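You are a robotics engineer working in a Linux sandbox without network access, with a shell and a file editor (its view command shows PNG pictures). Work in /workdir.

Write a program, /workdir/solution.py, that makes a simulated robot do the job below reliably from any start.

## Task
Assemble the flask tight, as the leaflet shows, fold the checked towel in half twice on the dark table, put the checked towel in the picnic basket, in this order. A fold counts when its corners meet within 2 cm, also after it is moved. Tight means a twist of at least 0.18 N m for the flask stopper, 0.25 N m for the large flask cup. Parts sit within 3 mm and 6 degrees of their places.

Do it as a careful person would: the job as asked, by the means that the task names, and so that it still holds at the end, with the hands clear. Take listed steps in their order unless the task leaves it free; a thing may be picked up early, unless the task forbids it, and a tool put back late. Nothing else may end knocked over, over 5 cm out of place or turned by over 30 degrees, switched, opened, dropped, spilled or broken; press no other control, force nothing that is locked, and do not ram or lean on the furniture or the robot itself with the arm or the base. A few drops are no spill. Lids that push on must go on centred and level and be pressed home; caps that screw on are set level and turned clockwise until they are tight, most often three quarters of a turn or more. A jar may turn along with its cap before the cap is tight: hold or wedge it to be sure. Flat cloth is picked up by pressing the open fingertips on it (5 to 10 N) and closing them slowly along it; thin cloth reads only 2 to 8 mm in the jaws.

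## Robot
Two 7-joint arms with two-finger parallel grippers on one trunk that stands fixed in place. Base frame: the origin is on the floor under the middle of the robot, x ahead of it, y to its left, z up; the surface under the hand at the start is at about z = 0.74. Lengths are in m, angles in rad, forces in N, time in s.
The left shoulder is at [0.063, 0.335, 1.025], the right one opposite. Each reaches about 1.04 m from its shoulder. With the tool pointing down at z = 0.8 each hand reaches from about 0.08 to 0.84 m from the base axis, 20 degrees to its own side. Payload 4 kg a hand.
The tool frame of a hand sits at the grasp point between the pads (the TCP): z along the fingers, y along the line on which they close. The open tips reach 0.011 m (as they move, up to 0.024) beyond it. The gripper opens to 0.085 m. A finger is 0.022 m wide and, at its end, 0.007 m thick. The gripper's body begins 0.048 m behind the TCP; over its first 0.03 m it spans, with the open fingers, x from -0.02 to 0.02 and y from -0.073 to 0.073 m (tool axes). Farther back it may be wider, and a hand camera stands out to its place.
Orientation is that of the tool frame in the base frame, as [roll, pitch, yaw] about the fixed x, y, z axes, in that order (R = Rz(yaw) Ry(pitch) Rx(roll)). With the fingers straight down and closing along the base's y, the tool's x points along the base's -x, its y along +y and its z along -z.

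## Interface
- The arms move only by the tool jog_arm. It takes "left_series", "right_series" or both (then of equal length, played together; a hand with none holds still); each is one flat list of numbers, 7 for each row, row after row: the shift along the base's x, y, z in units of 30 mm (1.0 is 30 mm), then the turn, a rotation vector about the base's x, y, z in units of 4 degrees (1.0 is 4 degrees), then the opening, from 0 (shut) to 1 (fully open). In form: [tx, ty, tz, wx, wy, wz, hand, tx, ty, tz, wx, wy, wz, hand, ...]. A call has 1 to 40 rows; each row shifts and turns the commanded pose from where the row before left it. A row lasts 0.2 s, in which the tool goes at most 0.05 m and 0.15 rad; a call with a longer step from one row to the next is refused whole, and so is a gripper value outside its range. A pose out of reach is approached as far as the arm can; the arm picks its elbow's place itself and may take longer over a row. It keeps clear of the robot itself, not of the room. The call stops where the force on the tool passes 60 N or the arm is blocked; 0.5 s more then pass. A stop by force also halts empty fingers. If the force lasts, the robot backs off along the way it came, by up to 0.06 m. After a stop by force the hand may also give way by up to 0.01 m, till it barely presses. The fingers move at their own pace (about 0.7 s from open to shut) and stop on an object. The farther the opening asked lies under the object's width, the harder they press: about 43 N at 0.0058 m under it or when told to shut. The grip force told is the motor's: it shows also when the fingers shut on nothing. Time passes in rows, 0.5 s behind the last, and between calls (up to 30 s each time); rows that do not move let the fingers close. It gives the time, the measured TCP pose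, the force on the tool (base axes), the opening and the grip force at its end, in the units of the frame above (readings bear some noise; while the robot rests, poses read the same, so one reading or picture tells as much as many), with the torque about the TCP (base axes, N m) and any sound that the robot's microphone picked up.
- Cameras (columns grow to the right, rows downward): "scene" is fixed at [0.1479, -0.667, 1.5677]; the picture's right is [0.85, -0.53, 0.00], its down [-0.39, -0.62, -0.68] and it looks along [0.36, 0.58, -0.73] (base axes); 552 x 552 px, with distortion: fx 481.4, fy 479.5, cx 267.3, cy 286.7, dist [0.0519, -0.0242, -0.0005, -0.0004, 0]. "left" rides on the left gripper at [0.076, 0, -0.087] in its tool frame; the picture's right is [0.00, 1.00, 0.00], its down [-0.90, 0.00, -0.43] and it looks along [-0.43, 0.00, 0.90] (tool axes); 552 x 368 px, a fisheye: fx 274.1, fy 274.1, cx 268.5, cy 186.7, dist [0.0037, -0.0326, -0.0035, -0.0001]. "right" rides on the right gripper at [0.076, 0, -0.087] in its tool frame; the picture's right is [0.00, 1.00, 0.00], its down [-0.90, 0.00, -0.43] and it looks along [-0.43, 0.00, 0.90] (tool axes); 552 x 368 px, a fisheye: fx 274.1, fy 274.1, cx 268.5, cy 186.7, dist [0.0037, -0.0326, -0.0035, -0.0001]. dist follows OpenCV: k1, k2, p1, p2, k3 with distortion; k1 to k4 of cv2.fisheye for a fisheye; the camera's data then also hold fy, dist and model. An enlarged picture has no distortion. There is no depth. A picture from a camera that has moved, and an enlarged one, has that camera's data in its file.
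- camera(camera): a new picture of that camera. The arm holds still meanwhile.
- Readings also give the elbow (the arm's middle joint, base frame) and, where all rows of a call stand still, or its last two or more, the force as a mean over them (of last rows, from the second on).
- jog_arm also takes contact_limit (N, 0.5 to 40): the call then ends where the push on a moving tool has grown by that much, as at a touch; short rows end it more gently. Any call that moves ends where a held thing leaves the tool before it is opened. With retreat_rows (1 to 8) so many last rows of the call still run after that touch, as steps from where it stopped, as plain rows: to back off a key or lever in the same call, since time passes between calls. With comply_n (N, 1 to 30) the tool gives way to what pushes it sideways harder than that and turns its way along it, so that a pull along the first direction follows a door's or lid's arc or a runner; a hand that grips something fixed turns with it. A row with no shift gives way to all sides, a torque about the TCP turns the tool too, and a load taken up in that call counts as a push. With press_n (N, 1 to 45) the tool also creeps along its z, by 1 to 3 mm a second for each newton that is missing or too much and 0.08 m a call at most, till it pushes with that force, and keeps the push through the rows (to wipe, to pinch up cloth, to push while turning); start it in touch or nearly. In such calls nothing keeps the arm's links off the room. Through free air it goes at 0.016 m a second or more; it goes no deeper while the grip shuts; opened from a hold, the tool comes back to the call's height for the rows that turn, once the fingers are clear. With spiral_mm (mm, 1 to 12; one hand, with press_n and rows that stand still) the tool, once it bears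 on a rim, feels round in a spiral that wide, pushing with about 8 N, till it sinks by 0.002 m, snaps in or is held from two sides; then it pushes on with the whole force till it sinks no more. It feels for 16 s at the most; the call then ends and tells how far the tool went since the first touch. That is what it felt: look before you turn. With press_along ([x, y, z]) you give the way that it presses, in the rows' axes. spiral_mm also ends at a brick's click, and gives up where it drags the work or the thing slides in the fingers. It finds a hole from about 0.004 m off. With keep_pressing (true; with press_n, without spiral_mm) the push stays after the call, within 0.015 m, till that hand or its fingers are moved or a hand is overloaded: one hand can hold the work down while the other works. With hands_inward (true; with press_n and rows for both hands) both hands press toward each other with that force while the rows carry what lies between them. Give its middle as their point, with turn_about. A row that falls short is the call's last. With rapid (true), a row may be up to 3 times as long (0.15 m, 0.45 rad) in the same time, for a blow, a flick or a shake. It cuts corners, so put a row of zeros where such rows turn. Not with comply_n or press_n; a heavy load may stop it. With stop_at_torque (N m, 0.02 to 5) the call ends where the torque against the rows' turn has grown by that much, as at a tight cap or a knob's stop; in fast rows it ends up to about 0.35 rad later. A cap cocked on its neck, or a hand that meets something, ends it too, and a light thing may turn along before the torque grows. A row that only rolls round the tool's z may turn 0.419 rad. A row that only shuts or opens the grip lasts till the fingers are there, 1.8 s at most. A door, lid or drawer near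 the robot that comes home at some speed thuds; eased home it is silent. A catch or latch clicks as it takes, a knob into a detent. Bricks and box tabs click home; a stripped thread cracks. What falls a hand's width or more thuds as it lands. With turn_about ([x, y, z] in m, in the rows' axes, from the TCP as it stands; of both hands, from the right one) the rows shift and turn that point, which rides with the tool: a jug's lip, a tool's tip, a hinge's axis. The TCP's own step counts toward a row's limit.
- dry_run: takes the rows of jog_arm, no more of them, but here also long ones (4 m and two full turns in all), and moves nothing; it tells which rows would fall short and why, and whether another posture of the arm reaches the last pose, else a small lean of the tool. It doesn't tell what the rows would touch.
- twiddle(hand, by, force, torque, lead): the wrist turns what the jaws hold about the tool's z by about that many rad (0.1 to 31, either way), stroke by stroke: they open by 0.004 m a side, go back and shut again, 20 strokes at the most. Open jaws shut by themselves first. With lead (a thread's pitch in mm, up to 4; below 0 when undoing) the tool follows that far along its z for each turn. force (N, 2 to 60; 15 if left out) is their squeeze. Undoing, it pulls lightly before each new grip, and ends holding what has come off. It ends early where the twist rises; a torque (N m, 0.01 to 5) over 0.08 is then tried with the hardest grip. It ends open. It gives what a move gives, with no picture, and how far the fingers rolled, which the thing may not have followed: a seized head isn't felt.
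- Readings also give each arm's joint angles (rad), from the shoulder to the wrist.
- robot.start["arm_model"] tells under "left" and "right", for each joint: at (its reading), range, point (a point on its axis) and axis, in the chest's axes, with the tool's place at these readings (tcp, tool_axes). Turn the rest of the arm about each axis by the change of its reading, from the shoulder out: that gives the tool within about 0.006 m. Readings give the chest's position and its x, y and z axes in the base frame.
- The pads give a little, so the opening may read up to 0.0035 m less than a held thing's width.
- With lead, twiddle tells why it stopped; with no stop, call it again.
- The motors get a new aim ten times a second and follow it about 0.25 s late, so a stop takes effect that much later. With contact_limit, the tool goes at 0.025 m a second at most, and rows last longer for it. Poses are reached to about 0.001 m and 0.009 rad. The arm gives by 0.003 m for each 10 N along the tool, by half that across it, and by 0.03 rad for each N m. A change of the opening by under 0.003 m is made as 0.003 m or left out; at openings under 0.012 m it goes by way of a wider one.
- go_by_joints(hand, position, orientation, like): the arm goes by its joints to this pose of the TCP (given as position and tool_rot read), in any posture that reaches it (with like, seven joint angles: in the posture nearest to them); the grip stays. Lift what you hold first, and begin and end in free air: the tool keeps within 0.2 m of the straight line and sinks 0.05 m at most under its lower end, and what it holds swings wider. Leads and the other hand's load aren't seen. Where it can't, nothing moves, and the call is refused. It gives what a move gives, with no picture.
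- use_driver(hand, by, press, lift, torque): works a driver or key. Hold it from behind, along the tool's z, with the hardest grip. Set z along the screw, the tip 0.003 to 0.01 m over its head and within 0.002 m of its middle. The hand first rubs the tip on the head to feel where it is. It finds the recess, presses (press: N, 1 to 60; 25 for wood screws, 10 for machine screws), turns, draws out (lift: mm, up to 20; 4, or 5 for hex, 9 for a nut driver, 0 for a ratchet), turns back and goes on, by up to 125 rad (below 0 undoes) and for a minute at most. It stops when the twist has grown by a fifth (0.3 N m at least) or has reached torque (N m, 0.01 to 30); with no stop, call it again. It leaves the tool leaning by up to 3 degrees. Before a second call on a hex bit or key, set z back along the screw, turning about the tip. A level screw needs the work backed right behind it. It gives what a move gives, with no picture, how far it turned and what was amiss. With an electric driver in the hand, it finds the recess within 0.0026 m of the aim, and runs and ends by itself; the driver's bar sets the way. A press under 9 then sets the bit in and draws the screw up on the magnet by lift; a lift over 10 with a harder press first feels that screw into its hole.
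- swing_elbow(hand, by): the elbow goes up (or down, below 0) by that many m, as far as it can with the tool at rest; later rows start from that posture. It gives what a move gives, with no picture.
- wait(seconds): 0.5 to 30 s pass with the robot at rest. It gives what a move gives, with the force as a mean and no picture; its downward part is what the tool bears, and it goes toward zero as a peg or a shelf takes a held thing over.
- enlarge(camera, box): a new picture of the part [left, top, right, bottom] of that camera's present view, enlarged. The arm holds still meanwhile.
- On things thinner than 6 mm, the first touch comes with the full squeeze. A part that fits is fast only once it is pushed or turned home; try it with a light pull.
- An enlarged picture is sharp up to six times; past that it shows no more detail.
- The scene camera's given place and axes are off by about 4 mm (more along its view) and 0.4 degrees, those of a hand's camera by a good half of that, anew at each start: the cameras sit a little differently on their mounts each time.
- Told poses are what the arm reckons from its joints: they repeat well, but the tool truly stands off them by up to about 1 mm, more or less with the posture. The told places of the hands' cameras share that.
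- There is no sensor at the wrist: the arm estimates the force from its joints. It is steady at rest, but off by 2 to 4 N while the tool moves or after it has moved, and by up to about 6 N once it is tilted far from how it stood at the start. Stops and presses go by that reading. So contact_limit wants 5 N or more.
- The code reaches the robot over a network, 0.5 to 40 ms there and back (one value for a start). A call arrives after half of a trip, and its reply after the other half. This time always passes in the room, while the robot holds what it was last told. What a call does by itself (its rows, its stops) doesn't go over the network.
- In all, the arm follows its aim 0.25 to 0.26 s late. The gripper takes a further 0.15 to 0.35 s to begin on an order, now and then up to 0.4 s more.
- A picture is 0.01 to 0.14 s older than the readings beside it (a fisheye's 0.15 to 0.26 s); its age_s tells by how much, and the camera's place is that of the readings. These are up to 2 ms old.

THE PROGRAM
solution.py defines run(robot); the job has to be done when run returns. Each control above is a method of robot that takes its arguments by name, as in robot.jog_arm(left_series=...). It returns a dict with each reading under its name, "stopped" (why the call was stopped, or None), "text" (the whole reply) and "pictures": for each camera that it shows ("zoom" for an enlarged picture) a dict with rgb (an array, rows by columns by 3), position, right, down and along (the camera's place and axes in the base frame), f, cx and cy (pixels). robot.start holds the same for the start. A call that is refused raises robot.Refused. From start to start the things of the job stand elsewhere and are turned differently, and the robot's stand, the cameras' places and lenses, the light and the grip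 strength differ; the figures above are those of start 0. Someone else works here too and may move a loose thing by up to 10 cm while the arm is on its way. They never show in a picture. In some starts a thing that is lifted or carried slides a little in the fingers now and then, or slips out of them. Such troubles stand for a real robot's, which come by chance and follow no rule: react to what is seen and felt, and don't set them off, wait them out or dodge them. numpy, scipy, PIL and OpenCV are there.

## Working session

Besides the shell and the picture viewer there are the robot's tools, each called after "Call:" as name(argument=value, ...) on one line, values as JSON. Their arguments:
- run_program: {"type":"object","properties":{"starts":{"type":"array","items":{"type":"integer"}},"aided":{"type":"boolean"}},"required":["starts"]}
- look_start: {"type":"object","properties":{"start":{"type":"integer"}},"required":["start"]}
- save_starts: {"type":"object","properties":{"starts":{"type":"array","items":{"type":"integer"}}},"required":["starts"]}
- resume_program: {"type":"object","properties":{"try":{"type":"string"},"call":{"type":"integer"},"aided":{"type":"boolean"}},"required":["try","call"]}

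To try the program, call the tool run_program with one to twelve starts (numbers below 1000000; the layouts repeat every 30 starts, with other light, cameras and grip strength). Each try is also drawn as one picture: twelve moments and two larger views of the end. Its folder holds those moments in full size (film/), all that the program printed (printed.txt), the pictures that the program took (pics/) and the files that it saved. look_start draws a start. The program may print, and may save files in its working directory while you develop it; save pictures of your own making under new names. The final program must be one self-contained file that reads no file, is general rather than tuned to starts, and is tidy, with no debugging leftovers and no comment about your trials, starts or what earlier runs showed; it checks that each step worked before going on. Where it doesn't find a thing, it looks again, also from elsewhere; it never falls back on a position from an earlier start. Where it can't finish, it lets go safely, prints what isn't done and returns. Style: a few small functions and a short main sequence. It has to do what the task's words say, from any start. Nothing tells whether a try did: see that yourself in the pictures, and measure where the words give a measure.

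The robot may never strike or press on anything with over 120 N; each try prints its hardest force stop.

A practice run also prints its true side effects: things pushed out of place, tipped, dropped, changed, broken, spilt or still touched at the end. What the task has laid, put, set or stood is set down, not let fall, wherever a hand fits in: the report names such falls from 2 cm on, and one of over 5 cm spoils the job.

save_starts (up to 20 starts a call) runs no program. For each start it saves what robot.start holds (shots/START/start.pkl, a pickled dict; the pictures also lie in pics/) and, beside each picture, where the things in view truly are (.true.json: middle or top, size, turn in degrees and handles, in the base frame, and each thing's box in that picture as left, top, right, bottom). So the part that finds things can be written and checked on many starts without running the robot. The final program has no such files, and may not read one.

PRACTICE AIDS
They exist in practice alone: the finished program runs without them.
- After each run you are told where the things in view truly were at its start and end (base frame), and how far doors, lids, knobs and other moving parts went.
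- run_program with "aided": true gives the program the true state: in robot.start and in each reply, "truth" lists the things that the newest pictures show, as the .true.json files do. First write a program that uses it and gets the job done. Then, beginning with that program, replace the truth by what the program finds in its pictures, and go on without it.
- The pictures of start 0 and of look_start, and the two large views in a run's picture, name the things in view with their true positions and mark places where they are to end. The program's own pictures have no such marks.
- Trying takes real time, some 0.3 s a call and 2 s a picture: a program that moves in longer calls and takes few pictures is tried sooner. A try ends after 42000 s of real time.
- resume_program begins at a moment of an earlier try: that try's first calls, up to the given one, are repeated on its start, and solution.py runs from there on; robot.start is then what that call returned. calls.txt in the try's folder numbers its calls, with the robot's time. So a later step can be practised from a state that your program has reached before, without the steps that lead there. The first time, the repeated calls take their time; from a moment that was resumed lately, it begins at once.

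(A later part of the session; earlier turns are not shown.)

```bash
cd /workdir && cat src/e_towel.py && cat dev/cloth.py && cat dev/x8.py dev/var.py && cat dev/dbg.py
```

```text
# ---------------------------------------------------------------- handling cloth

LONG, SHORT = 0.43, 0.313                   # the towel's sides
BITE = 0.03                                 # how much cloth a pinch gathers
INSET = 0.02                                # how far inside a hem it is made


def tcp_for(tips, attitude, width=0.0):
    """Where the TCP stands when the lowest edge of the fingertips is at this point."""
    return tips + 0.011 * abs(np.sin(attitude[1])) * UP - tip_reach(width) * tool_axes(attitude)[:, 2]


def tips_of(arm):
    return arm.position + tip_reach(arm.width) * arm.axes[:, 2]


def stance(arm, table, tips, yaw):
    """(strain, pose) that puts the fingertips at this point, as near to upright and to this yaw as can be."""
    options = [(abs(turn) + abs(pitch - 0.1) ** 1.5, yaw + turn, pitch)
               for turn in np.arange(-1.6, 1.7, 0.2) for pitch in np.arange(-0.4, 0.95, 0.1)]
    for strain, *angles in sorted(options):
        attitude = np.array([*angles, 0])
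        pose = tcp_for(tips, attitude), attitude
        if arm.reaches(*pose) and hand_room(table, [pose], BITE) > 0.003:
            return strain, pose
    return np.inf, None


def plan(table, ways):
    """(strain, poses for each arm) to lead each arm's fingertips through its (point, yaw) stations."""
    stances = {arm: [stance(arm, table, *station) for station in way] for arm, way in ways.items()}
    strain = sum(strain for way in stances.values() for strain, _ in way)
    return strain, {arm: [pose for _, pose in way] for arm, way in stances.items()}


def follow(routes, step=0.03, pause=0, **options):
    """Lead the arms through their poses in step with each other; True if they got to the end."""
    paths = {arm: [(arm.aim, arm.attitude)] for arm in routes}
    for goals in zip(*routes.values()):
        if any(goal is None for goal in goals):
            raise Mishap("the towel is out of reach")
        count = max(len(arm.line(*goal, step, start=paths[arm][-1])) for arm, goal in zip(routes, goals))
        for arm, goal in zip(routes, goals):
            paths[arm] += arm.line(*goal, count=count, start=paths[arm][-1])
    return play({arm: poses[1:] + poses[-1:] * pause for arm, poses in paths.items()}, **options)


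def shift(arms, offset, **options):
    return follow({arm: [(arm.aim + offset, arm.attitude)] for arm in arms}, **options)


def pinch(table, grips, bite=BITE, force=7):
    """Press each arm's open fingertips on the cloth at its (xy, yaw) and close them along it."""
    poses = {arm: stance(arm, table, at(xy, 0.002), yaw)[1] for arm, (xy, yaw) in grips.items()}
    if any(pose is None for pose in poses.values()):
        raise Mishap("the towel is out of reach")
    for arm in grips:
        arm.width = bite
    follow({arm: [(position + 0.1 * UP, attitude), (position + 0.008 * UP, attitude)]
            for arm, (position, attitude) in poses.items()}, step=0.04)
    widths = [bite] * 4 + [*np.linspace(bite, 0, 7)[1:], 0, 0]
    rows = [float(value) for width in widths for value in (0, 0, 0, 0, 0, 0, width / JAWS)]
    next(iter(grips)).call("jog_arm", **{f"{arm.side}_series": rows for arm in grips},
                           press_n=force, press_along=[0, 0, -1])
    for arm in grips:
        arm.width = 0
        arm.resync()
        show(arm, "pinched")
    shift(grips, 0.02 * UP)
    return [arm for arm in grips if arm.opening > 0.0007]


def release(arms):
    for arm in arms:
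        arm.width = BITE + 0.005
    shift(arms, 0 * UP)
    shift(arms, 0.08 * UP, step=0.02)


def abreast(arms, middle, height, axis, span):
    """Stations for hands that hold the towel so far apart along this bearing, the first on its near end."""
    offsets = (-span / 2, span / 2) if len(arms) == 2 else (0,)
    return [at(middle + offset * heading(axis), height) for offset in offsets]


def carry_plan(table, arms, stations, span):
    """Plan to carry the towel through (middle, height, axis) stations, the hands turning with the axis."""
    axis_now = bearing(tips_of(arms[-1]) - tips_of(arms[0])) if len(arms) == 2 else stations[0][2]
    ways = {arm: [(abreast(arms, *station, span)[index], arm.attitude[0] + wrap(station[2] - axis_now))
                  for station in stations] for index, arm in enumerate(arms)}
    return plan(table, ways)


def stretch(arms, table, zone):
    """Lift the towel and draw the hands apart till it is taut; returns their distance."""
    middle, span = np.array([zone.near + 0.1, zone.y]), length(tips_of(arms[1]) - tips_of(arms[0]))
    axis = bearing(tips_of(arms[1]) - tips_of(arms[0]))
    here = (tips_of(arms[0]) + tips_of(arms[1]))[:2] / 2
    follow(carry_plan(table, arms, [(here, 0.2, axis), (middle, 0.42, -np.pi / 2)], span - 0.01)[1], step=0.04)
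    follow(carry_plan(table, arms, [(middle, 0.42, -np.pi / 2)], 0.53)[1], contact_limit=5)
    for arm in arms:
        show(arm, "taut")
    return length(tips_of(arms[1]) - tips_of(arms[0])) - 0.008


def lay_out(arms, table, zone, span):
    """Lay the hanging towel down so that it trails behind the hands."""
    if span > SHORT + 0.04:
        edge, end = table.front - 0.04, zone.near + SHORT - INSET
        ways = [[((x, zone.y), height, -np.pi / 2) for x, height in
                 ((edge, 0.38), (edge, 0.18), (edge + 0.17, 0.07), (end - 0.03, 0.02), (end, 0.004))]]
    else:
        ways = [[((zone.near + SHORT / 2, zone.y + sign * y), height, axis) for y, height in
                 ((-0.31, 0.45), (-0.17, 0.36), (0.14, 0.05), (LONG / 2 - INSET, 0.004))]
                for sign in (1, -1) for axis in (0, -np.pi)]
    plans = [carry_plan(table, arms, way, span) for way in ways]
    log("lay", span, [round(p[0], 1) for p in plans])
    routes = min(plans, key=lambda option: option[0])[1]
    follow({arm: poses[:1] for arm, poses in routes.items()}, pause=3)
    scene(arms[0], "hang")
    follow({arm: poses[1:] for arm, poses in routes.items()})
    for arm in arms:
        show(arm, "laid")
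    release(arms)


Zone = namedtuple("Zone", "near y")         # the flat towel's near hem and its middle


def look_down(arms, table, zone):
    """A picture from each hand, high over its half of the zone."""
    attitude = np.array([0, 0.4, 0])
    routes = {}
    for arm in arms:
        arm.width = JAWS
        lens = at((zone.near + 0.07, zone.y - 0.17 * arm.winding), 0)
        routes[arm] = [(draw_in(arm, at(arm.aim, max(arm.aim[2] - TABLE, 0.15)), arm.attitude), arm.attitude),
                       (lens_over(lens, attitude, 0.42), attitude)]
    follow(routes, step=0.045, pause=3)
    return [arm.picture() for arm in arms]


def towel_mask(views, table, grid):
    """Which cells the towel covers."""
    points = grid.level(0.003)
    seen = np.array([in_view(view, points) for view in views])
    light, red, blue = np.moveaxis([tones(cv2.blur(sample(view, points), (3, 3)), wood_colour(view))
                                    for view in views], -1, 0)
    free = (grid.xy[..., 0] > table.front) & (table.grid.lookup(table.to_tall, grid.xy) > 0.005)
    orange = (seen & (red > 0.14) & (blue < -0.15) & (light > -0.3)).any(0) & free
    cream = (seen & (red < -0.19) & (light > -0.1)).any(0) & free
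    cloth = (~seen | (light > 0.2) | (red < -0.15) | (blue < -0.15)).all(0) & free
    cloth &= morph(orange, cv2.MORPH_DILATE, 20) & morph(cream, cv2.MORPH_DILATE, 14)
    pieces = blobs(morph(morph(cloth, cv2.MORPH_CLOSE, 3), cv2.MORPH_OPEN, 3))
    return ndimage.binary_fill_holes(pieces[0]) if pieces else cloth

import time as _t, pickle
T0=_t.time()
def tw(a,tag=''):
    t=tru(a,'checked towel')
    if t is None: log(tag,'no truth'); return None
    c=np.array(t['own_corners']); log(tag,'t',a.readings['clock'],'real',round(_t.time()-T0),'corners',np.round((c-[0,0,TABLE])*1000).astype(int).tolist(),'open',t['lies_open'],'top',t['top_z'],{k:v for k,v in t.items() if k not in('centre','own_corners','lies_open','top_z')}); return c
def scene(a,tag=''):
    a.call('camera',camera='scene'); return tw(a,tag)
def arms_of(robot):
    R=dict(robot.start); return Arm(robot,'left',R),Arm(robot,'right',R)
def which(a):
    a.call('camera',camera='scene'); b=tru(a,'picnic basket')['top']
    return min(LAYOUTS,key=lambda s:length(np.array(LAYOUTS[s]['basket'][:2])-b[:2]))
def true_table(s):
    Y=LAYOUTS[s]; cx,cy=Y['table']; t=Table.__new__(Table); t.grid=g=Grid((0.1,-1.1),(1.05,0.95),0.005); x,y=np.moveaxis(g.xy,-1,0)
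    t.front,t.back=cx-0.25,cx+0.25; t.top=(abs(x-cx)<0.25)&(abs(y-cy)<1)
    t.tall=(x>Y['leaf'][0]-0.0725)&(abs(y-Y['leaf'][1])<0.21)|(x>cx+0.08)&(y>cy+0.2)
    b=Y['basket']; t.clutter=t.tall|(abs(x-b[0])<0.16)&(abs(y-b[1])<0.125)|(y>cy+0.11)
    t.to_tall,t.to_clutter=t.distances(t.tall),t.distances(t.clutter); t.things={}
    depth=Y['leaf'][0]-0.0725-t.front
    zone=Zone(t.front+np.clip((depth-SHORT)/2-0.01,-0.01,0.02),float(np.clip(0,b[1]+0.125+0.26,cy+0.11-0.3)))
    return t,zone
def prelude(arms):
    """set the loose parts down along the back of the table, by their true places"""
    s=which(arms[0]); Y=LAYOUTS[s]; cx,cy=Y['table']; table,zone=true_table(s); log('layout',s,Y['table'],zone)
    play({a:a.line([0.42,a.aim[1],1.15]) for a in arms})
    for a in arms: a.swing(*rest_pose(a))
    byname={p.name:p for p in (FLASK,*PARTS)}; gone=set()
    def update():
        for n,p in byname.items():
            t=tru(arms[0],n)
            if t and n not in gone: table.things[n]=Thing(np.array(t['centre'][:2]),p)
    for n,xy in Y['parts'].items(): table.things[n]=Thing(np.array(xy),byname[n])
    arms[0].call('camera',camera='scene'); update()
    global locate
    def locate(arm,table,name):
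        arm.picture(); update(); return table.things[name].xy
    inside=lambda xy:(xy[...,0]<zone.near+0.37)&(xy[...,1]<zone.y+0.4)
    for k in range(14):
        todo=[n for n,t in table.things.items() if inside(t.xy)]
        if not todo: break
        n=min(todo,key=lambda n:-table.things[n].xy[1]-0.3*(n==FLASK.name))
        xy=table.grid.xy[::2,::2].reshape(-1,2); xy=xy[~inside(xy)&(table.grid.lookup(table.to_clutter,xy)>0.03)&(xy[:,0]<table.back-0.03)&(xy[:,0]>table.front+0.03)&(table.apart(xy,[n])>0.068)]
        xy=xy[np.argsort(-xy[:,0]-0.3*xy[:,1])]
        try: move(arms,table,n,xy)
        except Failure as f:
            log('prelude',f)
            for a in arms:
                if a.load: a.go(at([table.front-0.06,a.aim[1]],0.2),(0,0,0)); let_go(a)
            if not isinstance(f,Mishap): table.things.pop(n,None); gone.add(n)
            else: arms[0].picture(); update()
    for a in arms: rest(a,table)
    log('prelude done',arms[0].readings['clock'],round(_t.time()-T0),{n:t.xy for n,t in table.things.items()})
    return s,table,zone
N=[0]
def sight(arms,table,zone):
    views=look_down(arms,table,zone); c=tw(arms[1],'sight %d'%N[0])
    if c is None: c=scene(arms[0])
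    g=Grid((table.front-0.04,zone.y-0.62),(table.front+0.42,zone.y+0.45),0.002); m=towel_mask(views,table,g)
    pickle.dump((views,c,table.front,zone.near,zone.y),open('sight%d.pkl'%N[0],'wb'))
    P=g.level(0.002); im=np.where((g.xy[...,1]>g.xy[m][:,1].mean()+9*np.sign(zone.y-g.xy[m][:,1].mean()))[...,None],sample(views[0],P),sample(views[1],P))[...,::-1].astype(np.uint8)
    im[m&~morph(m,cv2.MORPH_ERODE,1)]=(0,255,0); im=im[::-1,::-1].copy()
    for k,p in enumerate(c):
        q=np.array(g.shape)-1-(p[:2]-g.low)/g.pitch; cv2.circle(im,(int(q[1]),int(q[0])),3,(255,0,0),1); cv2.putText(im,str(k),(int(q[1])+5,int(q[0])),0,0.4,(255,0,0),1)
    cv2.imwrite('sight%d.png'%N[0],im); N[0]+=1
    return g,m,c
def resumed(robot):
    arms=arms_of(robot); s=which(arms[0]); table,zone=true_table(s); return arms,s,table,zone
def press_rows(arms,widths,force=7):
    rows=[float(v) for w in widths for v in (0,0,0,0,0,0,w/JAWS)]; t=arms[0].readings['clock']
    arms[0].call('jog_arm',**{a.side+'_series':rows for a in arms},press_n=force,press_along=[0,0,-1])
    for a in arms: a.width=widths[-1]; a.resync()
def st(arms,tag): log('   ',tag,arms[0].readings['clock'],*[f"| z {1000*(tips_of(a)[2]-TABLE):.1f} op {1000*a.opening:.1f} F {float(a.read('finger_force')):.0f} fz {a.read('ft_force')[2]:.1f}" for a in arms])
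def pinch2(table,grips,bite=0.035,force=7,stepw=0.007):
    arms=list(grips)
    poses={a:stance(a,table,at(xy,0.002),yaw)[1] for a,(xy,yaw) in grips.items()}
    for a in arms: a.width=bite
    follow({a:[(p+0.08*UP,att),(p+0.006*UP,att)] for a,(p,att) in poses.items()},step=0.04)
    n=int(round(bite/stepw))
    press_rows(arms,[bite]*4+list(np.linspace(bite,0,n+1)[1:])+[0,0],force); st(arms,'closed')
    shift(arms,0.003*UP,pause=1); shift(arms,0.015*UP); st(arms,'lifted')
def arc(table,arms,ends,turns,hend=0.004,top=0.65):
    ways={}
    for a,e,turn in zip(arms,ends,turns):
        p=tips_of(a)[:2]; r=length(e-p)/2
        ways[a]=[(at(p+(e-p)*f,h),a.attitude[0]+turn*k) for f,h,k in ((0.22,0.7*top*r,0.1),(0.5,top*r,0.5),(0.78,0.55*top*r,0.9),(0.94,0.018,1),(1,hend,1))]
    strain,routes=plan(table,ways); log('arc strain',strain,[np.round(r[-1][1],2) for r in routes.values()]); follow(routes,step=0.025); st(arms,'down')
def zoom(a,table,xy,name,r=0.09):
    p=at(xy,0); att=np.array([0,0.35,0]); a.width=JAWS; a.go(draw_in(a,lens_over(p,att,0.27),att),att,pause=3); v=a.close_up(p,r); c=tw(a,name)
    g=Grid(p[:2]-0.08,p[:2]+0.08,0.0005); im=sample(v,g.level(0.004)).astype(np.uint8)[::-1,::-1,::-1].copy()
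    for k,p in enumerate(c):
        p=v['position']+(p-v['position'])*(TABLE+0.004-v['position'][2])/(p[2]-v['position'][2])
        q=np.array(g.shape)-1-(p[:2]-g.low)/g.pitch; cv2.circle(im,(int(q[1]),int(q[0])),3,(255,0,0),1); cv2.putText(im,str(k),(int(q[1])+5,int(q[0])),0,0.4,(255,0,0),1)
    cv2.imwrite(name+'.png',im)
def run(robot):
    arms,s,table,zone=resumed(robot); L,R=arms; c=scene(L)[:,:2]
    far,near=np.array([0.657,0.222]),np.array([0.344,0.218])
    q=np.pi/4
    ins,yaws,turns={1:((0.016,0.016),(-q,q),(2*q,-2*q)),2:((0.016,0.016),(-q,q),(0,0)),3:((0.026,0.008),(-2*q,2*q),(0,0)),4:((0.012,0.022),(0,0),(0,0))}[VAR]
    log('VAR',VAR,ins)
    pinch2(table,{L:(c[2]+[-ins[0],ins[1]],yaws[0]),R:(c[1]+[ins[0],ins[1]],yaws[1])}); scene(L,'pinched')
    arc(table,arms,[far+[-ins[0],-ins[1]],near+[ins[0],-ins[1]]],turns); scene(L,'down'); log([tips_of(a) for a in arms])
    release(arms); scene(L,'released'); log('targets',far,near)
    R.go(at([0.4,-0.2],0.25),(0,0.2,0)); zoom(L,table,far-0.02,'z0'); zoom(L,table,near+[0.03,-0.02],'z1'); sight(arms,table,zone)
VAR=1


import json, time
np.set_printoptions(precision=4, suppress=True, linewidth=200)
def log(*a):
    with open('log.txt','a') as f: print(*[round(float(v),4) if isinstance(v,(float,np.floating)) else v for v in a],file=f)
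def show(a,tag):
    L=a.readings; h=a.side
    log(f'  {tag} {h[0]} t',L['clock'],np.round(a.position,4),np.round(a.attitude,2),'F',L[h+'_ft_force'],'T',L[h+'_ft_torque'],'op',L[h+'_opening'],L[h+'_finger_force'])
    for l in L['text'].split('\n'):
        if not l.startswith(('clock','left_','right_','chest','left joints','right joints')): log('      >',l[:200])
def tru(a,n):
    for t in a.readings.get('truth',[]):
        if t['name']==n: return {k:v for k,v in t.items() if k not in('name','size','box','corners')}
```

```bash
cd /workdir && cat src/b_see.py src/c_table.py
```

```text
def in_view(camera, points):
    """Which points a hand camera sees past its open fingers."""
    column, row = np.moveaxis(project(camera, points), -1, 0)
    u, v = (column - camera["cx"]) / camera["f"], (row - camera["cy"]) / camera["f"]
    return (np.hypot(u, v) < 0.93) & (row > 1) & (v < 0.5) & ((v < 0.11) | (np.abs(u) < 0.26))


def tones(rgb, wood):
    """Log lightness, redness and blueness, each against the table's colour."""
    red, green, blue = np.moveaxis(np.log((rgb + 4.0) / (wood + 4.0)), -1, 0)
    return np.stack([green, red - green, blue - green], -1).astype(np.float32)


def wood_colour(camera):
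    """The table's colour in this picture."""
    pixels = camera["rgb"][::3, ::3].reshape(-1, 3).astype(float) + 1
    red, green, blue = pixels.T
    brown = (red > 1.25 * green) & (red < 1.65 * green) & (green > 1.2 * blue) & (green < 1.7 * blue) & (red > 45)
    return np.median(pixels[brown] if brown.sum() > 200 else pixels, axis=0)


def annulus(inner, outer, pitch):
    """A filter that takes the mean between two radii."""
    steps = np.arange(-round(outer / pitch) - 1, round(outer / pitch) + 2) * pitch
    radius = np.hypot(*np.meshgrid(steps, steps))
    weights = np.clip(np.minimum(radius - inner, outer - radius) / pitch + 0.5, 0, 1)
    return (weights / weights.sum()).astype(np.float32)


def disc(radius):
    return cv2.getStructuringElement(cv2.MORPH_ELLIPSE, (2 * radius + 1, 2 * radius + 1))


class Grid:
    """Square cells over a stretch of the table; the first index runs along x."""

    def __init__(self, low, high, pitch):
        self.low, self.pitch = np.array(low, float), pitch
        self.xy = np.stack(np.meshgrid(*(np.arange(a, b, pitch) for a, b in zip(low, high)), indexing="ij"), -1)
        self.shape = self.xy.shape[:2]

    def level(self, height):
        return np.dstack([self.xy, np.full(self.shape, TABLE + height)])

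    def lookup(self, values, xy):
        index = np.moveaxis((np.asarray(xy)[..., :2] - self.low) / self.pitch, -1, 0)
        return ndimage.map_coordinates(values, index.reshape(2, -1), order=1, mode="nearest").reshape(index.shape[1:])


def hull(mask):
    """The filled convex hull of a mask."""
    filled = np.zeros(mask.shape, np.uint8)
    if mask.any():
        cv2.fillConvexPoly(filled, cv2.convexHull(cv2.findNonZero(mask.astype(np.uint8))), 1)
    return filled > 0


def blobs(mask):
    """The connected pieces of a mask, largest first."""
    labels, count = ndimage.label(mask)
    sizes = np.bincount(labels.ravel())[1:]
    return [labels == index + 1 for index in np.argsort(-sizes)[:20]] if count else []


def morph(mask, operation, radius):
    return cv2.morphologyEx(mask.astype(np.uint8), operation, disc(radius)) > 0


# ---------------------------------------------------------------- the flask's parts

# Sizes in m. radius: of the outline; waist: where the pads take it, so far (hold) under its top;
# hole, rim: radii of the top face; tone: that face's colour, as tones() gives it;
# seat: height of the part's foot in the finished flask; thread: how far it screws down to that.
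Part = namedtuple("Part", "name radius waist hold hole rim height tone seat thread")
FLASK = Part("tea flask", 0.0303, 0.0234, 0.028, 0.0148, 0.0176, 0.162, (0.70, -0.32, 0.29), 0.000, 0)
SLEEVE = Part("cork sleeve", 0.0303, 0.0303, 0.008, 0.0273, 0.0303, 0.060, (0.25, -0.04, -0.05), 0.030, 0)
BAND = Part("grip band", 0.0303, 0.0303, 0.010, 0.0273, 0.0303, 0.018, (0.42, -0.08, -0.65), 0.090, 0)
RING = Part("shoulder ring", 0.0282, 0.0282, 0.008, 0.0239, 0.0282, 0.010, (0.15, 0.20, -0.12), 0.130, 0)
INFUSER = Part("leaf infuser", 0.0173, 0.0173, 0.005, 0.0109, 0.0173, 0.050, (0.70, -0.31, 0.31), 0.120, 0)
SEAL = Part("stopper seal", 0.0174, 0.0174, 0.007, 0.0079, 0.0174, 0.012, (-0.30, 0.65, 0.23), 0.167, 0)
STOPPER = Part("flask stopper", 0.0174, 0.0174, 0.011, 0, 0.0172, 0.023, (-0.15, -0.30, 0.32), 0.170, 0.006)
SMALL_CUP = Part("small flask cup", 0.0222, 0.0222, 0.020, 0, 0.0219, 0.048, (0.95, -0.32, 0.28), 0.150, 0)
LARGE_CUP = Part("large flask cup", 0.0270, 0.0270, 0.020, 0, 0.0267, 0.062, (0.20, -0.65, 0.14), 0.140, 0.006)
PARTS = (SLEEVE, BAND, RING, INFUSER, SEAL, STOPPER, SMALL_CUP, LARGE_CUP)
TONE_WEIGHTS = np.array([0.4, 1.5, 1.0], np.float32)


def rims_of(part):
    return [radius for radius in (part.hole, part.rim) if radius]


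def stray(image, part):
    """How far these tones lie from that of the part's top."""
    return length((image - np.float32(part.tone)) * TONE_WEIGHTS)


def likeness(part, image, pitch):
    """For each cell of a level view in tones, how much it looks like the middle of the part's top."""
    def mean(values, inner, outer):
        return cv2.filter2D(values, -1, annulus(inner, outer, pitch))

    radius = 0.022 if part is FLASK else part.rim
    inner = part.hole + 0.0007 if part.hole else -1
    face = mean(image, inner, radius - 0.0007)
    contrast = [length(face - mean(image, radius + 0.002, radius + 0.006))]
    if part.hole:
        contrast.append(length(face - mean(image, part.hole - 0.005, part.hole - 0.001)))
    contrast = np.minimum(np.mean(contrast, 0), 2 * np.min(contrast, 0)).clip(0, 0.6)
    return contrast - 2 * mean(stray(image, part), inner, radius - 0.0007)


def candidates(part, views, on_table):
    """The likeliest places of a part in these hand pictures, best first."""
    grid = Grid((0.2, -0.8), (0.95, 0.85), 0.002)
    total, weight = np.zeros(grid.shape), np.zeros(grid.shape)
    points = grid.level(part.height)
    for view in views:
        row, column = ((view["position"][:2] - grid.low) / grid.pitch).astype(int)
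        window = np.s_[max(row - 170, 0):row + 170, max(column - 140, 0):max(column + 140, 1)]
        seen = cv2.erode(in_view(view, points[window]).astype(np.uint8), disc(int(part.radius / grid.pitch)),
                         borderValue=0)
        rays = view["position"] - points[window]
        share = seen * (rays[..., 2] / length(rays)) ** 6
        total[window] += share * likeness(part, tones(sample(view, points[window]), wood_colour(view)), grid.pitch)
        weight[window] += share
    score = np.where((weight > 0.05) & on_table(grid.xy), total / (weight + 1e-9), -9)
    peaks = np.argwhere((score == ndimage.maximum_filter(score, 21)) & (score > -9))
    peaks = sorted(map(tuple, peaks), key=lambda cell: -score[cell])[:4]
    return [grid.xy[cell] for cell in peaks]


# ---------------------------------------------------------------- the table

Thing = namedtuple("Thing", "xy part")


class Table:
    """What stands where: the top's edges, leaflets, low clutter, and loose things as upright cylinders."""

    def __init__(self, views):
        self.grid = grid = Grid((0.1, -1.1), (1.05, 0.95), 0.005)
        points, x = grid.level(0), grid.xy[..., 0]
        seen = np.array([in_view(view, points) for view in views])
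        light, red, blue = np.moveaxis([tones(sample(view, points), wood_colour(view)) for view in views], -1, 0)
        wood = seen & (np.abs(light + 0.05) < 0.45) & (np.abs(red + 0.04) < 0.11) & (np.abs(blue - 0.04) < 0.12)
        grey = seen & (red < -0.17) & (blue > 0.12)
        self.bare = morph(wood.sum(0) > 0.25 * seen.sum(0), cv2.MORPH_OPEN, 1)
        top = blobs(morph(self.bare, cv2.MORPH_OPEN, 3))[0]
        self.front, self.back = np.percentile(x[top], [0.2, 99.8])
        self.top = hull(blobs(morph(self.bare, cv2.MORPH_OPEN, 1))[0])
        paper = (grey.sum(0) > 0.5 * seen.sum(0)) & ~self.bare & (x > self.front) & (x < self.back - 0.01)
        self.tall = np.zeros(grid.shape, bool)
        for sheet in blobs(morph(morph(paper, cv2.MORPH_CLOSE, 1), cv2.MORPH_OPEN, 3)):
            if sheet.sum() > 150 and x[sheet].max() > self.back - 0.1 and x[sheet].min() > self.front + 0.15:
                self.tall |= hull(sheet)
        self.clutter = morph(~self.bare & (x > self.front + 0.02), cv2.MORPH_OPEN, 1) | self.tall
        self.to_tall, self.to_clutter = self.distances(self.tall), self.distances(self.clutter)
        self.things = {}

    def distances(self, mask):
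        return ndimage.distance_transform_edt(~mask) * self.grid.pitch

    def wipe(self, xy, radius):
        """Strike a loose thing's own traces from the clutter."""
        away = length(self.grid.xy - xy)
        labels, _ = ndimage.label(self.clutter)
        for label in set(labels[away < radius]) - {0}:
            trace = labels == label
            self.clutter &= ~(trace if away[trace].max() < radius + 0.06 else away < radius + 0.01)
        self.to_clutter = self.distances(self.clutter | self.tall)

    def holds(self, xy):
        """Whether a thing could stand at these places."""
        return (self.grid.lookup(self.top, xy) & (xy[..., 0] > self.front + 0.01) & (xy[..., 0] < self.back - 0.01)
                & (self.grid.lookup(self.to_tall, xy) > 0.01))

    def apart(self, xy, but=()):
        """How far these places lie from the nearest loose thing's middle."""
        return np.min([np.ones(np.shape(xy)[:-1])] + [length(xy - thing.xy) for name, thing in self.things.items()
                                                      if name not in but], 0)

    def room(self, centres, radii, but=(), slack=0):
        """The least gap between these balls and everything that stands on the table, give or take the slack."""
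        xy, height = centres[..., :2], centres[..., 2] - TABLE
        foot = xy - np.multiply.outer(height.clip(0, 0.29), [0.24, 0])        # leaflets lean back
        sides = [(self.grid.lookup(self.to_tall, foot), 0.29), (self.back + 0.03 - xy[..., 0], 9),
                 (self.grid.lookup(self.to_clutter, xy) - slack, 0.075)]
        sides += [(length(xy - thing.xy) - thing.part.radius - slack, thing.part.height)
                  for name, thing in self.things.items() if name not in but]
        gaps = [np.hypot(np.maximum(across, 0), np.maximum(height - top, 0)) for across, top in sides]
        return (np.min(gaps, 0) - radii).min(-1)

    def spots(self, name, near, apart):
        """Free places for a loose thing, best first: so far from the others, and near this place."""
        xy = self.grid.xy[::3, ::3].reshape(-1, 2)
        xy = xy[(xy[:, 0] > self.front + 0.055) & (self.grid.lookup(self.to_clutter, xy) > 0.055)]
        gap = self.apart(xy, [name])
        order = np.argsort(0.1 * length(xy - near) - np.minimum(gap, apart))
        return xy[order][gap[order] > 0.07]


def hand_balls(position, attitude, width, load=None):
    """Balls that cover the hand and its load."""
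    pad = width / 2
    paired = [(0, pad + 0.004, 0.008, 0.012), (0, pad + 0.012, -0.018, 0.015), (0, 0.052, -0.058, 0.022),
              (0.076, 0.02, -0.1, 0.03)]
    balls = paired + [(x, -y, z, radius) for x, y, z, radius in paired]
    balls = np.array(balls + [(0, 0, -z, 0.045) for z in (0.1, 0.15, 0.2, 0.25, 0.31)])
    centres, radii = position + balls[:, :3] @ tool_axes(attitude).T, balls[:, 3]
    if load:
        radius = load.part.radius
        centres, radii = np.vstack([centres, position - UP * (load.hang - radius / 2)]), np.append(radii, radius)
    return centres, radii


def hand_room(table, poses, width, load=None, but=(), slack=0):
    return min(table.room(*hand_balls(*pose, width, load), but, slack) for pose in poses)


def draw_in(arm, position, attitude):
    """The place nearest to this one, at its height, that the arm reaches in this attitude."""
    outward = np.append(heading(bearing(position - 0.31 * tool_axes(attitude)[:, 2] - arm.shoulder)), 0)
    for shift in sorted(np.arange(-0.3, 0.15, 0.01), key=abs):
        if arm.reaches(position + shift * outward, attitude, 0.008):
            return position + shift * outward
    return position


def travel(arm, table, position, attitude, pause=0):
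    """Go up, across and down to a pose, high enough to clear everything on the way even if it was shifted."""
    routes = []
    for height in np.arange(max(arm.aim[2], position[2]) - TABLE, 0.5, 0.03):
        over_start = draw_in(arm, at(arm.aim, height), arm.attitude)
        over_end = draw_in(arm, at(position, height), attitude)
        across = arm.line(over_end, attitude, 0.035, start=(over_start, arm.attitude))
        across = [(over_start, arm.attitude)] + [(draw_in(arm, *pose), pose[1]) for pose in across]
        room = hand_room(table, across, arm.width, arm.load, slack=0.1)
        routes.append((min(room, 0.02) - 0.001 * height, across + [(position, attitude)]))
        if room > 0.02:
            break
    poses = []
    for pose in max(routes, key=lambda route: route[0])[1]:
        poses += arm.line(*pose, step=0.045, start=poses[-1] if poses else None)
    if not play({arm: poses + poses[-1:] * pause}):
        raise Mishap(f"the {arm.side} arm was stopped on its way")


def best_attitude(arm, table, poses_of, width, pitches=(0,), but=()):
    """(room, attitude) in which the arm reaches all positions of poses_of(attitude) with the most room."""
    choices = []
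    for pitch in pitches:
        for yaw in np.arange(-3.6, 3.6, 0.15):
            attitude = np.array([yaw, pitch, 0])
            poses = [(position, attitude) for position in poses_of(attitude)]
            if all(arm.reaches(*pose) for pose in poses):
                room = hand_room(table, poses, width, but=but)
                twist = abs(yaw - bearing(poses[0][0] - arm.shoulder))
                choices.append((min(room, 0.025) - 0.002 * twist - 0.03 * abs(pitch), room, attitude))
    return max(choices, key=lambda choice: choice[0])[1:] if choices else (-1, None)


def rest_pose(arm):
    return np.array([0.42, 1.45 * arm.shoulder[1], 1.12]), np.array([0, 0.1, 0])


def rest(arm, table):
    """Park the arm high up on its own side, with its elbow up."""
    if length(arm.aim - rest_pose(arm)[0]) > 0.001:
        travel(arm, table, *rest_pose(arm))
    if abs(arm.read("joint angles")[2]) > 0.6:
        arm.swing(*rest_pose(arm))


def survey(arms):
    """Hand pictures of the whole table, in a far row and a near row."""
    play({arm: arm.line([0.42, arm.aim[1], 1.15]) for arm in arms})
    for arm in arms:
        arm.swing(*rest_pose(arm))
    views = []
    for x, pitch, order in [(0.58, 0.445, 1), (0.46, -0.15, -1)]:
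        for sideways in [(0.6, -0.2), (0.4, -0.4), (0.2, -0.6), (0.0, -0.75)][::order]:
            paths = {arm: arm.line([x, y, 1.08], (0, pitch, 0)) for arm, y in zip(arms, sideways)}
            play({arm: poses + poses[-1:] * 2 for arm, poses in paths.items()})
            views += [arm.picture() for arm in arms]
    for index, arm in enumerate(arms):
        arm.wood = np.median([wood_colour(view) for view in views[index::2]], 0)
    return views
```

```bash
cd /workdir && cat src/d_flask.py; ls runs | tail -20
```

```text
# ---------------------------------------------------------------- finding and carrying parts

Load = namedtuple("Load", "part hang")      # hang: the TCP's height above the part's foot
LEANS = (0, 0.2, 0.35, 0.5, 0.65)           # pitches that take a hand beyond its upright reach


def lens_over(point, attitude, distance=0.187):
    """Where the TCP stands when the hand camera is straight above this point."""
    return point + distance * UP - tool_axes(attitude) @ LENS


def measure(arm, thing):
    """The exact middle of a thing's top face, seen from above, or None if it isn't about there."""
    part, top = thing.part, at(thing.xy, thing.part.height)
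    picture = arm.close_up(top, part.rim + 0.016)
    centre, contrast = fit_rims(picture, top, rims_of(part), 0.009)
    face = sample(picture, (centre + max((part.hole + part.rim) / 2, part.rim - 0.003) * SPOKES)[None])
    unlike = np.percentile(stray(tones(face, arm.wood), part), 80)
    log("measure", part.name, part.height, (centre - top)[:2], "c", contrast / len(rims_of(part)), "u", unlike, np.median(tones(face, arm.wood)[0], 0))
    if contrast < 0.25 * len(rims_of(part)) or unlike > 0.6:
        return None
    return (centre - arm.axes @ arm.lens_error)[:2]


def look_around(arm, table, thing, spread):
    """Likely places of a thing, from three new pictures around where it was."""
    views = []
    for sideways in (-spread, 0, spread):
        target = at(thing.xy + [0, sideways], 0)
        attitude = np.array([bearing(target - arm.shoulder), 0.2, 0])
        travel(arm, table, draw_in(arm, lens_over(target, attitude, 0.44), attitude), attitude, pause=3)
        views.append(arm.picture())
    return candidates(thing.part, views, lambda xy: table.holds(xy) & (table.apart(xy, [thing.part.name]) > 0.03))


def locate(arm, table, name):
    """Look straight down on a thing and note where it stands; search for it if it isn't there."""
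    last = table.things[name]
    for spread in (0, 0.08, 0.25, 0.45):
        for xy in look_around(arm, table, last, spread)[:2] if spread else [last.xy]:
            table.things[name] = thing = last._replace(xy=xy)
            top = at(xy, thing.part.height)
            room, attitude = best_attitude(arm, table, lambda pose: [lens_over(top, pose)], arm.width, LEANS)
            if room > 0:
                travel(arm, table, lens_over(top, attitude), attitude, pause=3)
                xy = measure(arm, thing)
                if xy is not None:
                    table.things[name] = thing._replace(xy=xy)
                    return xy
        table.things[name] = last
    raise Failure(f"the {name} is nowhere to be seen")


def calibrate(arm, table):
    """Find the hand camera's sideways error by looking at the flask from three sides."""
    top = at(locate(arm, table, FLASK.name), FLASK.height)
    equations, sightings = [], []
    for turn in (-1.4, 0, 1.4):
        attitude = np.array([bearing(top - arm.shoulder) + turn, 0, 0])
        travel(arm, table, lens_over(top, attitude), attitude, pause=3)
        sightings.append(measure(arm, table.things[FLASK.name]))
        equations.append(np.hstack([np.eye(2), arm.axes[:2, :2]]))
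    if any(sighting is None for sighting in sightings):
        raise Mishap("the flask went out of sight")
    solution, residue = np.linalg.lstsq(np.vstack(equations), np.hstack(sightings), rcond=None)[:2]
    log("calibrate", solution, np.sqrt(residue))
    if residue[0] > 0.001 ** 2:
        raise Mishap("the sightings of the flask disagree")
    arm.lens_error += np.append(solution[2:], 0)


def grasp_point(thing, attitude):
    """Where the TCP stands to hold a thing by its top."""
    part = thing.part
    tips = at(thing.xy, max(part.height - part.hold, 0.002 + 0.011 * np.sin(attitude[1])))
    return tips - tip_reach(2 * part.waist) * tool_axes(attitude)[:, 2]


def open_width(part):
    return min(2 * part.waist + 0.022, JAWS)


def grasp_attitude(arm, table, thing, pitches=(0,)):
    """The best attitude in which the arm can take or leave a thing, or None."""
    def poses_of(attitude):
        return [grasp_point(thing, attitude) + lift * UP for lift in (0, 0.05)]

    room, attitude = best_attitude(arm, table, poses_of, open_width(thing.part), pitches, [thing.part.name])
    return attitude if room > 0.004 else None


def holds(arm):
    return abs(arm.opening - 2 * arm.load.part.waist) < 0.004


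def pick(arm, table, name, attitude):
    """Take a thing that was just located, and lift it off the table."""
    thing = table.things[name]
    grasp = grasp_point(thing, attitude)
    arm.width = open_width(thing.part)
    travel(arm, table, grasp + (thing.part.hold + 0.012) * UP, attitude)
    if not arm.go(grasp + 0.001 * UP, contact_limit=9):
        raise Mishap(f"the fingers met something beside the {name}")
    arm.settle(grasp, attitude)
    arm.grip(2 * thing.part.waist - 0.007)
    arm.load = Load(thing.part, grasp[2] - TABLE)
    show(arm, "picked " + name)
    if not holds(arm):
        raise Mishap(f"the fingers missed the {name}")


def let_go(arm):
    """Open the fingers and draw them up off the load."""
    part, arm.load = arm.load.part, None
    arm.grip(min(2 * part.waist + 0.016, JAWS))
    arm.go(arm.aim + (part.hold + 0.01) * UP)


def put_down(arm, table, spots):
    """Stand the load on the first of these places that the arm can get to."""
    part, hang = arm.load
    for xy in spots:
        attitude = grasp_attitude(arm, table, Thing(xy, part), [arm.attitude[1]])
        if attitude is not None:
            stand = grasp_point(Thing(xy, part), attitude)
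            travel(arm, table, stand + 0.025 * UP, attitude)
            arm.go(stand - 0.003 * UP, contact_limit=6)
            table.things[part.name] = Thing(xy, part)
            return let_go(arm)
    raise Failure(f"there is no room for the {part.name}")


def move(arms, table, name, spots):
    """Carry a thing to one of these places, with the first arm that can take it."""
    for arm, other in (arms, arms[::-1]):
        if grasp_attitude(arm, table, table.things[name], LEANS) is not None:
            rest(other, table)
            locate(arm, table, name)
            attitude = grasp_attitude(arm, table, table.things[name], LEANS)
            if attitude is None:
                raise Mishap(f"the {name} got out of reach")
            pick(arm, table, name, attitude)
            del table.things[name]
            return put_down(arm, table, spots)
    raise Failure(f"neither hand can take the {name}")


def recover(arms, table):
    """After a mishap: stand a held part on the table, and get the hands clear."""
    for arm in arms:
        if arm.load and holds(arm):
            table.things.pop(arm.load.part.name, None)
            put_down(arm, table, table.spots(arm.load.part.name, arm.aim[:2], 0.11))
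        elif arm.load:
            table.things[arm.load.part.name] = Thing(arm.position[:2], arm.load.part)
            let_go(arm)


def persist(arms, table, step, *arguments):
    """Do a step, starting it anew after each mishap."""
    for _ in range(5):
        try:
            return step(arms, table, *arguments)
        except Mishap as mishap:
            print(f"{mishap}; trying again")
            log("MISHAP", mishap); show(arms[0], "mishap"); show(arms[1], "mishap")
            recover(arms, table)
    raise Failure(f"{step.__name__} kept going wrong")


# ---------------------------------------------------------------- assembling the flask

def workable(arms, table, xy):
    """Whether the first arm can build on a flask here while the second holds it from the side."""
    builder, holder = (length(xy - arm.shoulder[:2]) for arm in arms)
    return ((0.36 < builder) & (builder < 0.6) & (0.73 < holder) & (holder < 0.97)
            & (table.grid.lookup(table.to_tall, xy) > 0.15) & (xy[..., 0] > table.front + 0.035))


def work_spots(arms, table):
    spots = table.spots(FLASK.name, table.things[FLASK.name].xy, 0.12)
    return spots[workable(arms, table, spots)]


def share_roles(arms, table):
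    """(builder, holder): the arm that can take more of the parts builds."""
    def merit(pair):
        within = sum(grasp_attitude(pair[0], table, table.things[part.name]) is not None for part in PARTS)
        return len(work_spots(pair, table)) > 0, within

    return max((arms, arms[::-1]), key=merit)


def set_up(arms, table):
    """Stand the flask where both arms can work on it, and calibrate the builder's camera there."""
    xy = table.things[FLASK.name].xy
    if not workable(arms, table, xy) or table.apart(xy, [FLASK.name]) < 0.1:
        move(arms, table, FLASK.name, work_spots(arms, table))
    rest(arms[1], table)
    calibrate(arms[0], table)


def in_hand(arm):
    """Where the top of the load sits in the fingers, as the hand camera sees it."""
    part, hang = arm.load
    arm.go(pause=1)
    top = arm.position + arm.axes[:, 2] * (hang - part.height)
    centre, contrast = fit_rims(arm.close_up(top, part.rim + 0.012), top, rims_of(part), 0.009)
    log("in hand", arm.axes.T @ (centre - top), contrast, arm.opening)
    return arm.axes.T @ (centre - top)


def take(arms, table, part):
    """The builder takes a part with its fingers upright, once it stands where that can be done."""
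    builder = arms[0]
    if grasp_attitude(builder, table, table.things[part.name]) is None:
        spots = table.spots(part.name, table.things[FLASK.name].xy, 0.12)
        move(arms, table, part.name,
             (xy for xy in spots if grasp_attitude(builder, table, Thing(xy, part)) is not None))
    rest(arms[1], table)
    locate(builder, table, part.name)
    attitude = grasp_attitude(builder, table, table.things[part.name])
    if attitude is None:
        raise Mishap(f"the {part.name} got out of reach")
    pick(builder, table, part.name, attitude)
    del table.things[part.name]


def lower_onto(arm, xy, depth):
    """Lower the TCP over the flask, feeling for the way in if need be; True if it bears at that height."""
    for spiral in (0, 3):
        if spiral:
            arm.go(pause=2, press_n=8, spiral_mm=spiral)
            show(arm, "spiral")
            xy = arm.position[:2]
        touched = not arm.go(at(xy, depth - 0.006), contact_limit=7)
        show(arm, "down"); log("over seat", arm.position[2] - TABLE - depth)
        if arm.position[2] - TABLE < depth + 0.003:
            return touched
    return False


def hold_flask(holder, table, xy):
    """Take the flask by its sleeve from the side and press it to the table; returns the way back."""
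    def approach(turn):
        attitude = np.array([bearing(xy - holder.shoulder[:2]) + turn, 1.35, 0])
        back = -np.append(heading(attitude[0]), 0)
        return [(at(xy, height) + out * back, attitude) for out, height in ((0.2, 0.37), (0.1, 0.115), (0, 0.092))]

    ways = [way for way in map(approach, (0, 0.15, -0.15, 0.3, -0.3)) if all(holder.reaches(*pose) for pose in way)]
    if not ways:
        raise Failure("the second hand cannot reach the flask")
    way = max(ways, key=lambda way: min(hand_room(table, way, JAWS, but=[FLASK.name]), 0.015))
    holder.grip(JAWS)
    holder.swing(*way[0])
    holder.go(*way[1])
    holder.settle(*way[2])
    holder.grip(0)
    holder.go(pause=3, press_n=16, press_along=[0, 0, -1], keep_pressing=True)
    show(holder, "holding")
    return way[::-1]


def release_flask(holder, way):
    holder.go(holder.position + 0.0003 * UP)
    holder.grip(JAWS)
    for pose in way[1:]:
        holder.go(*pose)
    holder.swing(*rest_pose(holder))


def tighten(arm, part):
    """Screw the held part down till the twist rises, then firm it; True if it is tight at its seat."""
    start = arm.position[2]
    reply = arm.call("twiddle", hand=arm.side, by=24, force=20, torque=0.33, lead=3)
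    arm.resync()
    show(arm, "twiddle"); log("sank", start - arm.position[2], tru(arm, part.name))
    arm.width = arm.opening
    arm.go(attitude=[bearing(arm.aim - arm.shoulder) + 0.5, *arm.attitude[1:]])
    arm.grip(0)
    poses = arm.line(attitude=arm.attitude - [0.6, 0, 0], count=20)
    firm = not play({arm: poses}, stop_at_torque=0.33)
    show(arm, "firm")
    return firm or "twist at the wrist rose" in reply["text"]


def mount(arms, table, part):
    """Take a part and seat it on the flask."""
    builder, holder = arms
    take(arms, table, part)
    hang, gripped = builder.load.hang, in_hand(builder)
    xy = locate(builder, table, FLASK.name)
    flask = table.things[FLASK.name].part
    attitude = np.array([bearing(xy - builder.shoulder[:2]), 0, 0])
    travel(builder, table, at(xy, flask.height + hang + 0.025), attitude)
    builder.settle(at(xy, flask.height + hang + 0.004), attitude)
    if length(in_hand(builder) - gripped) > 0.0015 or not holds(builder):
        raise Mishap(f"the {part.name} slid in the fingers")
    if not lower_onto(builder, xy, max(part.seat + part.thread + hang, flask.height - PALM)):
        builder.go(at(builder.aim, flask.height + hang + 0.02))
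        raise Mishap(f"the {part.name} did not go on")
    if part is not SLEEVE:
        builder.go(pause=3, press_n=10)
        show(builder, "press")
    tight = True
    if part.thread:
        way = hold_flask(holder, table, builder.position[:2])
        tight = tighten(builder, part)
    let_go(builder)
    builder.go(at(builder.aim, max(flask.height, part.seat + part.height) + 0.04))
    if part.thread:
        release_flask(holder, way)
    if not tight:
        raise Failure(f"the {part.name} did not get tight")
    if part.seat + part.height > flask.height:
        crown = part._replace(name=FLASK.name, radius=FLASK.radius, height=part.seat + part.height)
        table.things[FLASK.name] = Thing(builder.position[:2], crown)


def assemble(arms, table, views):
    for part in (FLASK, *PARTS):
        places = candidates(part, views, table.holds)
        if not places:
            raise Failure(f"the {part.name} is nowhere to be seen")
        table.things[part.name] = Thing(places[0], part)
        table.wipe(places[0], part.radius)
    log({name: thing.xy for name, thing in table.things.items()})
    arms = share_roles(arms, table)
    log("builder", arms[0].side)
    persist(arms, table, set_up)
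    for part in PARTS:
        persist(arms, table, mount, part)
        log("mounted", part.name, arms[0].read("joint angles"))
    return arms
017_start22
017_start29
017_start9
018_start2
019_start2
020_start2
021_start1
021_start16
021_start17
021_start18
021_start21
021_start28
022_start10
022_start13
022_start2
022_start21
022_start29
022_start5
023_start2
024_start2
```

```bash
cd /workdir && ls runs/024_start2 runs/024_start2/pics; cat runs/024_start2/log.txt; tail -30 runs/024_start2/calls.txt | cut -c1-400; cat runs/024_start2/printed.txt | head
```

```text
runs/024_start2:
calls.txt
film
film.png
log.txt
pics
printed.txt
sight0.pkl
sight0.png
solution.py
z0.png
z1.png

runs/024_start2/pics:
171_right.json
171_right.png
172_left.json
172_left.png
173_right.json
173_right.png
174_scene.json
174_scene.png
175_scene.json
175_scene.png
181_scene.json
181_scene.png
183_scene.json
183_scene.png
186_scene.json
186_scene.png
189_zoom.json
189_zoom.png
191_zoom.json
191_zoom.png
193_left.json
193_left.png
194_right.json
194_right.png
 t 274.5 real 3 corners [[347, 215, 1], [344, -207, 14], [658, -203, 12], [634, 219, 4]] open 0.97 top 0.754 {}
VAR 1 (0.016, 0.016)
    closed 287.3 | z 5.9 op 2.1 F 26 fz 7.4 | z 2.5 op 0.0 F 12 fz 8.5
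    lifted 289.1 | z 17.0 op 2.1 F 26 fz -0.2 | z 16.6 op 0.0 F 12 fz 0.0
pinched t 289.1 real 55 corners [[344, 207, 1], [355, -222, 12], [659, -204, 23], [644, 208, 4]] open 0.94 top 0.763 {}
arc strain 0.0 [array([0.79, 0.1 , 0.  ]), array([-0.79,  0.1 ,  0.  ])]
    down 292.7 | z 122.6 op 2.1 F 26 fz -2.0 | z 120.0 op 0.0 F 12 fz -0.7
down t 292.7 real 70 corners [[344, 207, 1], [484, -163, 13], [668, 14, 121], [644, 208, 4]] open 0.68 top 0.872 {}
[array([0.6429, 0.013 , 0.8626]), array([ 0.3573, -0.0139,  0.86  ])]
released t 295.5 real 75 corners [[344, 207, 1], [478, -168, 13], [684, 36, 15], [644, 208, 4]] open 0.7 top 0.772 {}
targets [0.657 0.222] [0.344 0.218]
z0 t 300.1 real 78 corners [[344, 207, 1], [478, -168, 13], [684, 36, 15], [644, 208, 4]] open 0.7 top 0.772 {}
z1 t 302.8 real 81 corners [[344, 207, 1], [478, -168, 13], [684, 36, 15], [644, 208, 4]] open 0.7 top 0.772 {}
sight 0 t 306.9 real 85 corners [[344, 207, 1], [478, -168, 13], [684, 36, 15], [644, 208, 4]] open 0.7 top 0.772 {}
133 261.8 s jog_arm
134 261.8 s camera
135 267.4 s jog_arm
136 268.7 s jog_arm
137 270.1 s jog_arm
138 274.5 s jog_arm
139 274.5 s camera
140 274.5 s camera
141 274.5 s camera
142 274.5 s camera
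143 274.5 s camera
144 274.5 s camera
145 278.6 s jog_arm
146 287.3 s jog_arm
147 288.2 s jog_arm
148 289.1 s jog_arm
149 289.1 s camera
150 292.7 s jog_arm
151 292.7 s camera
152 294.1 s jog_arm
153 295.5 s jog_arm
154 295.5 s camera
155 297.8 s jog_arm
156 300.1 s jog_arm
157 300.1 s enlarge
158 302.8 s jog_arm
159 302.8 s enlarge
160 306.9 s jog_arm
161 306.9 s camera
162 306.9 s camera
```

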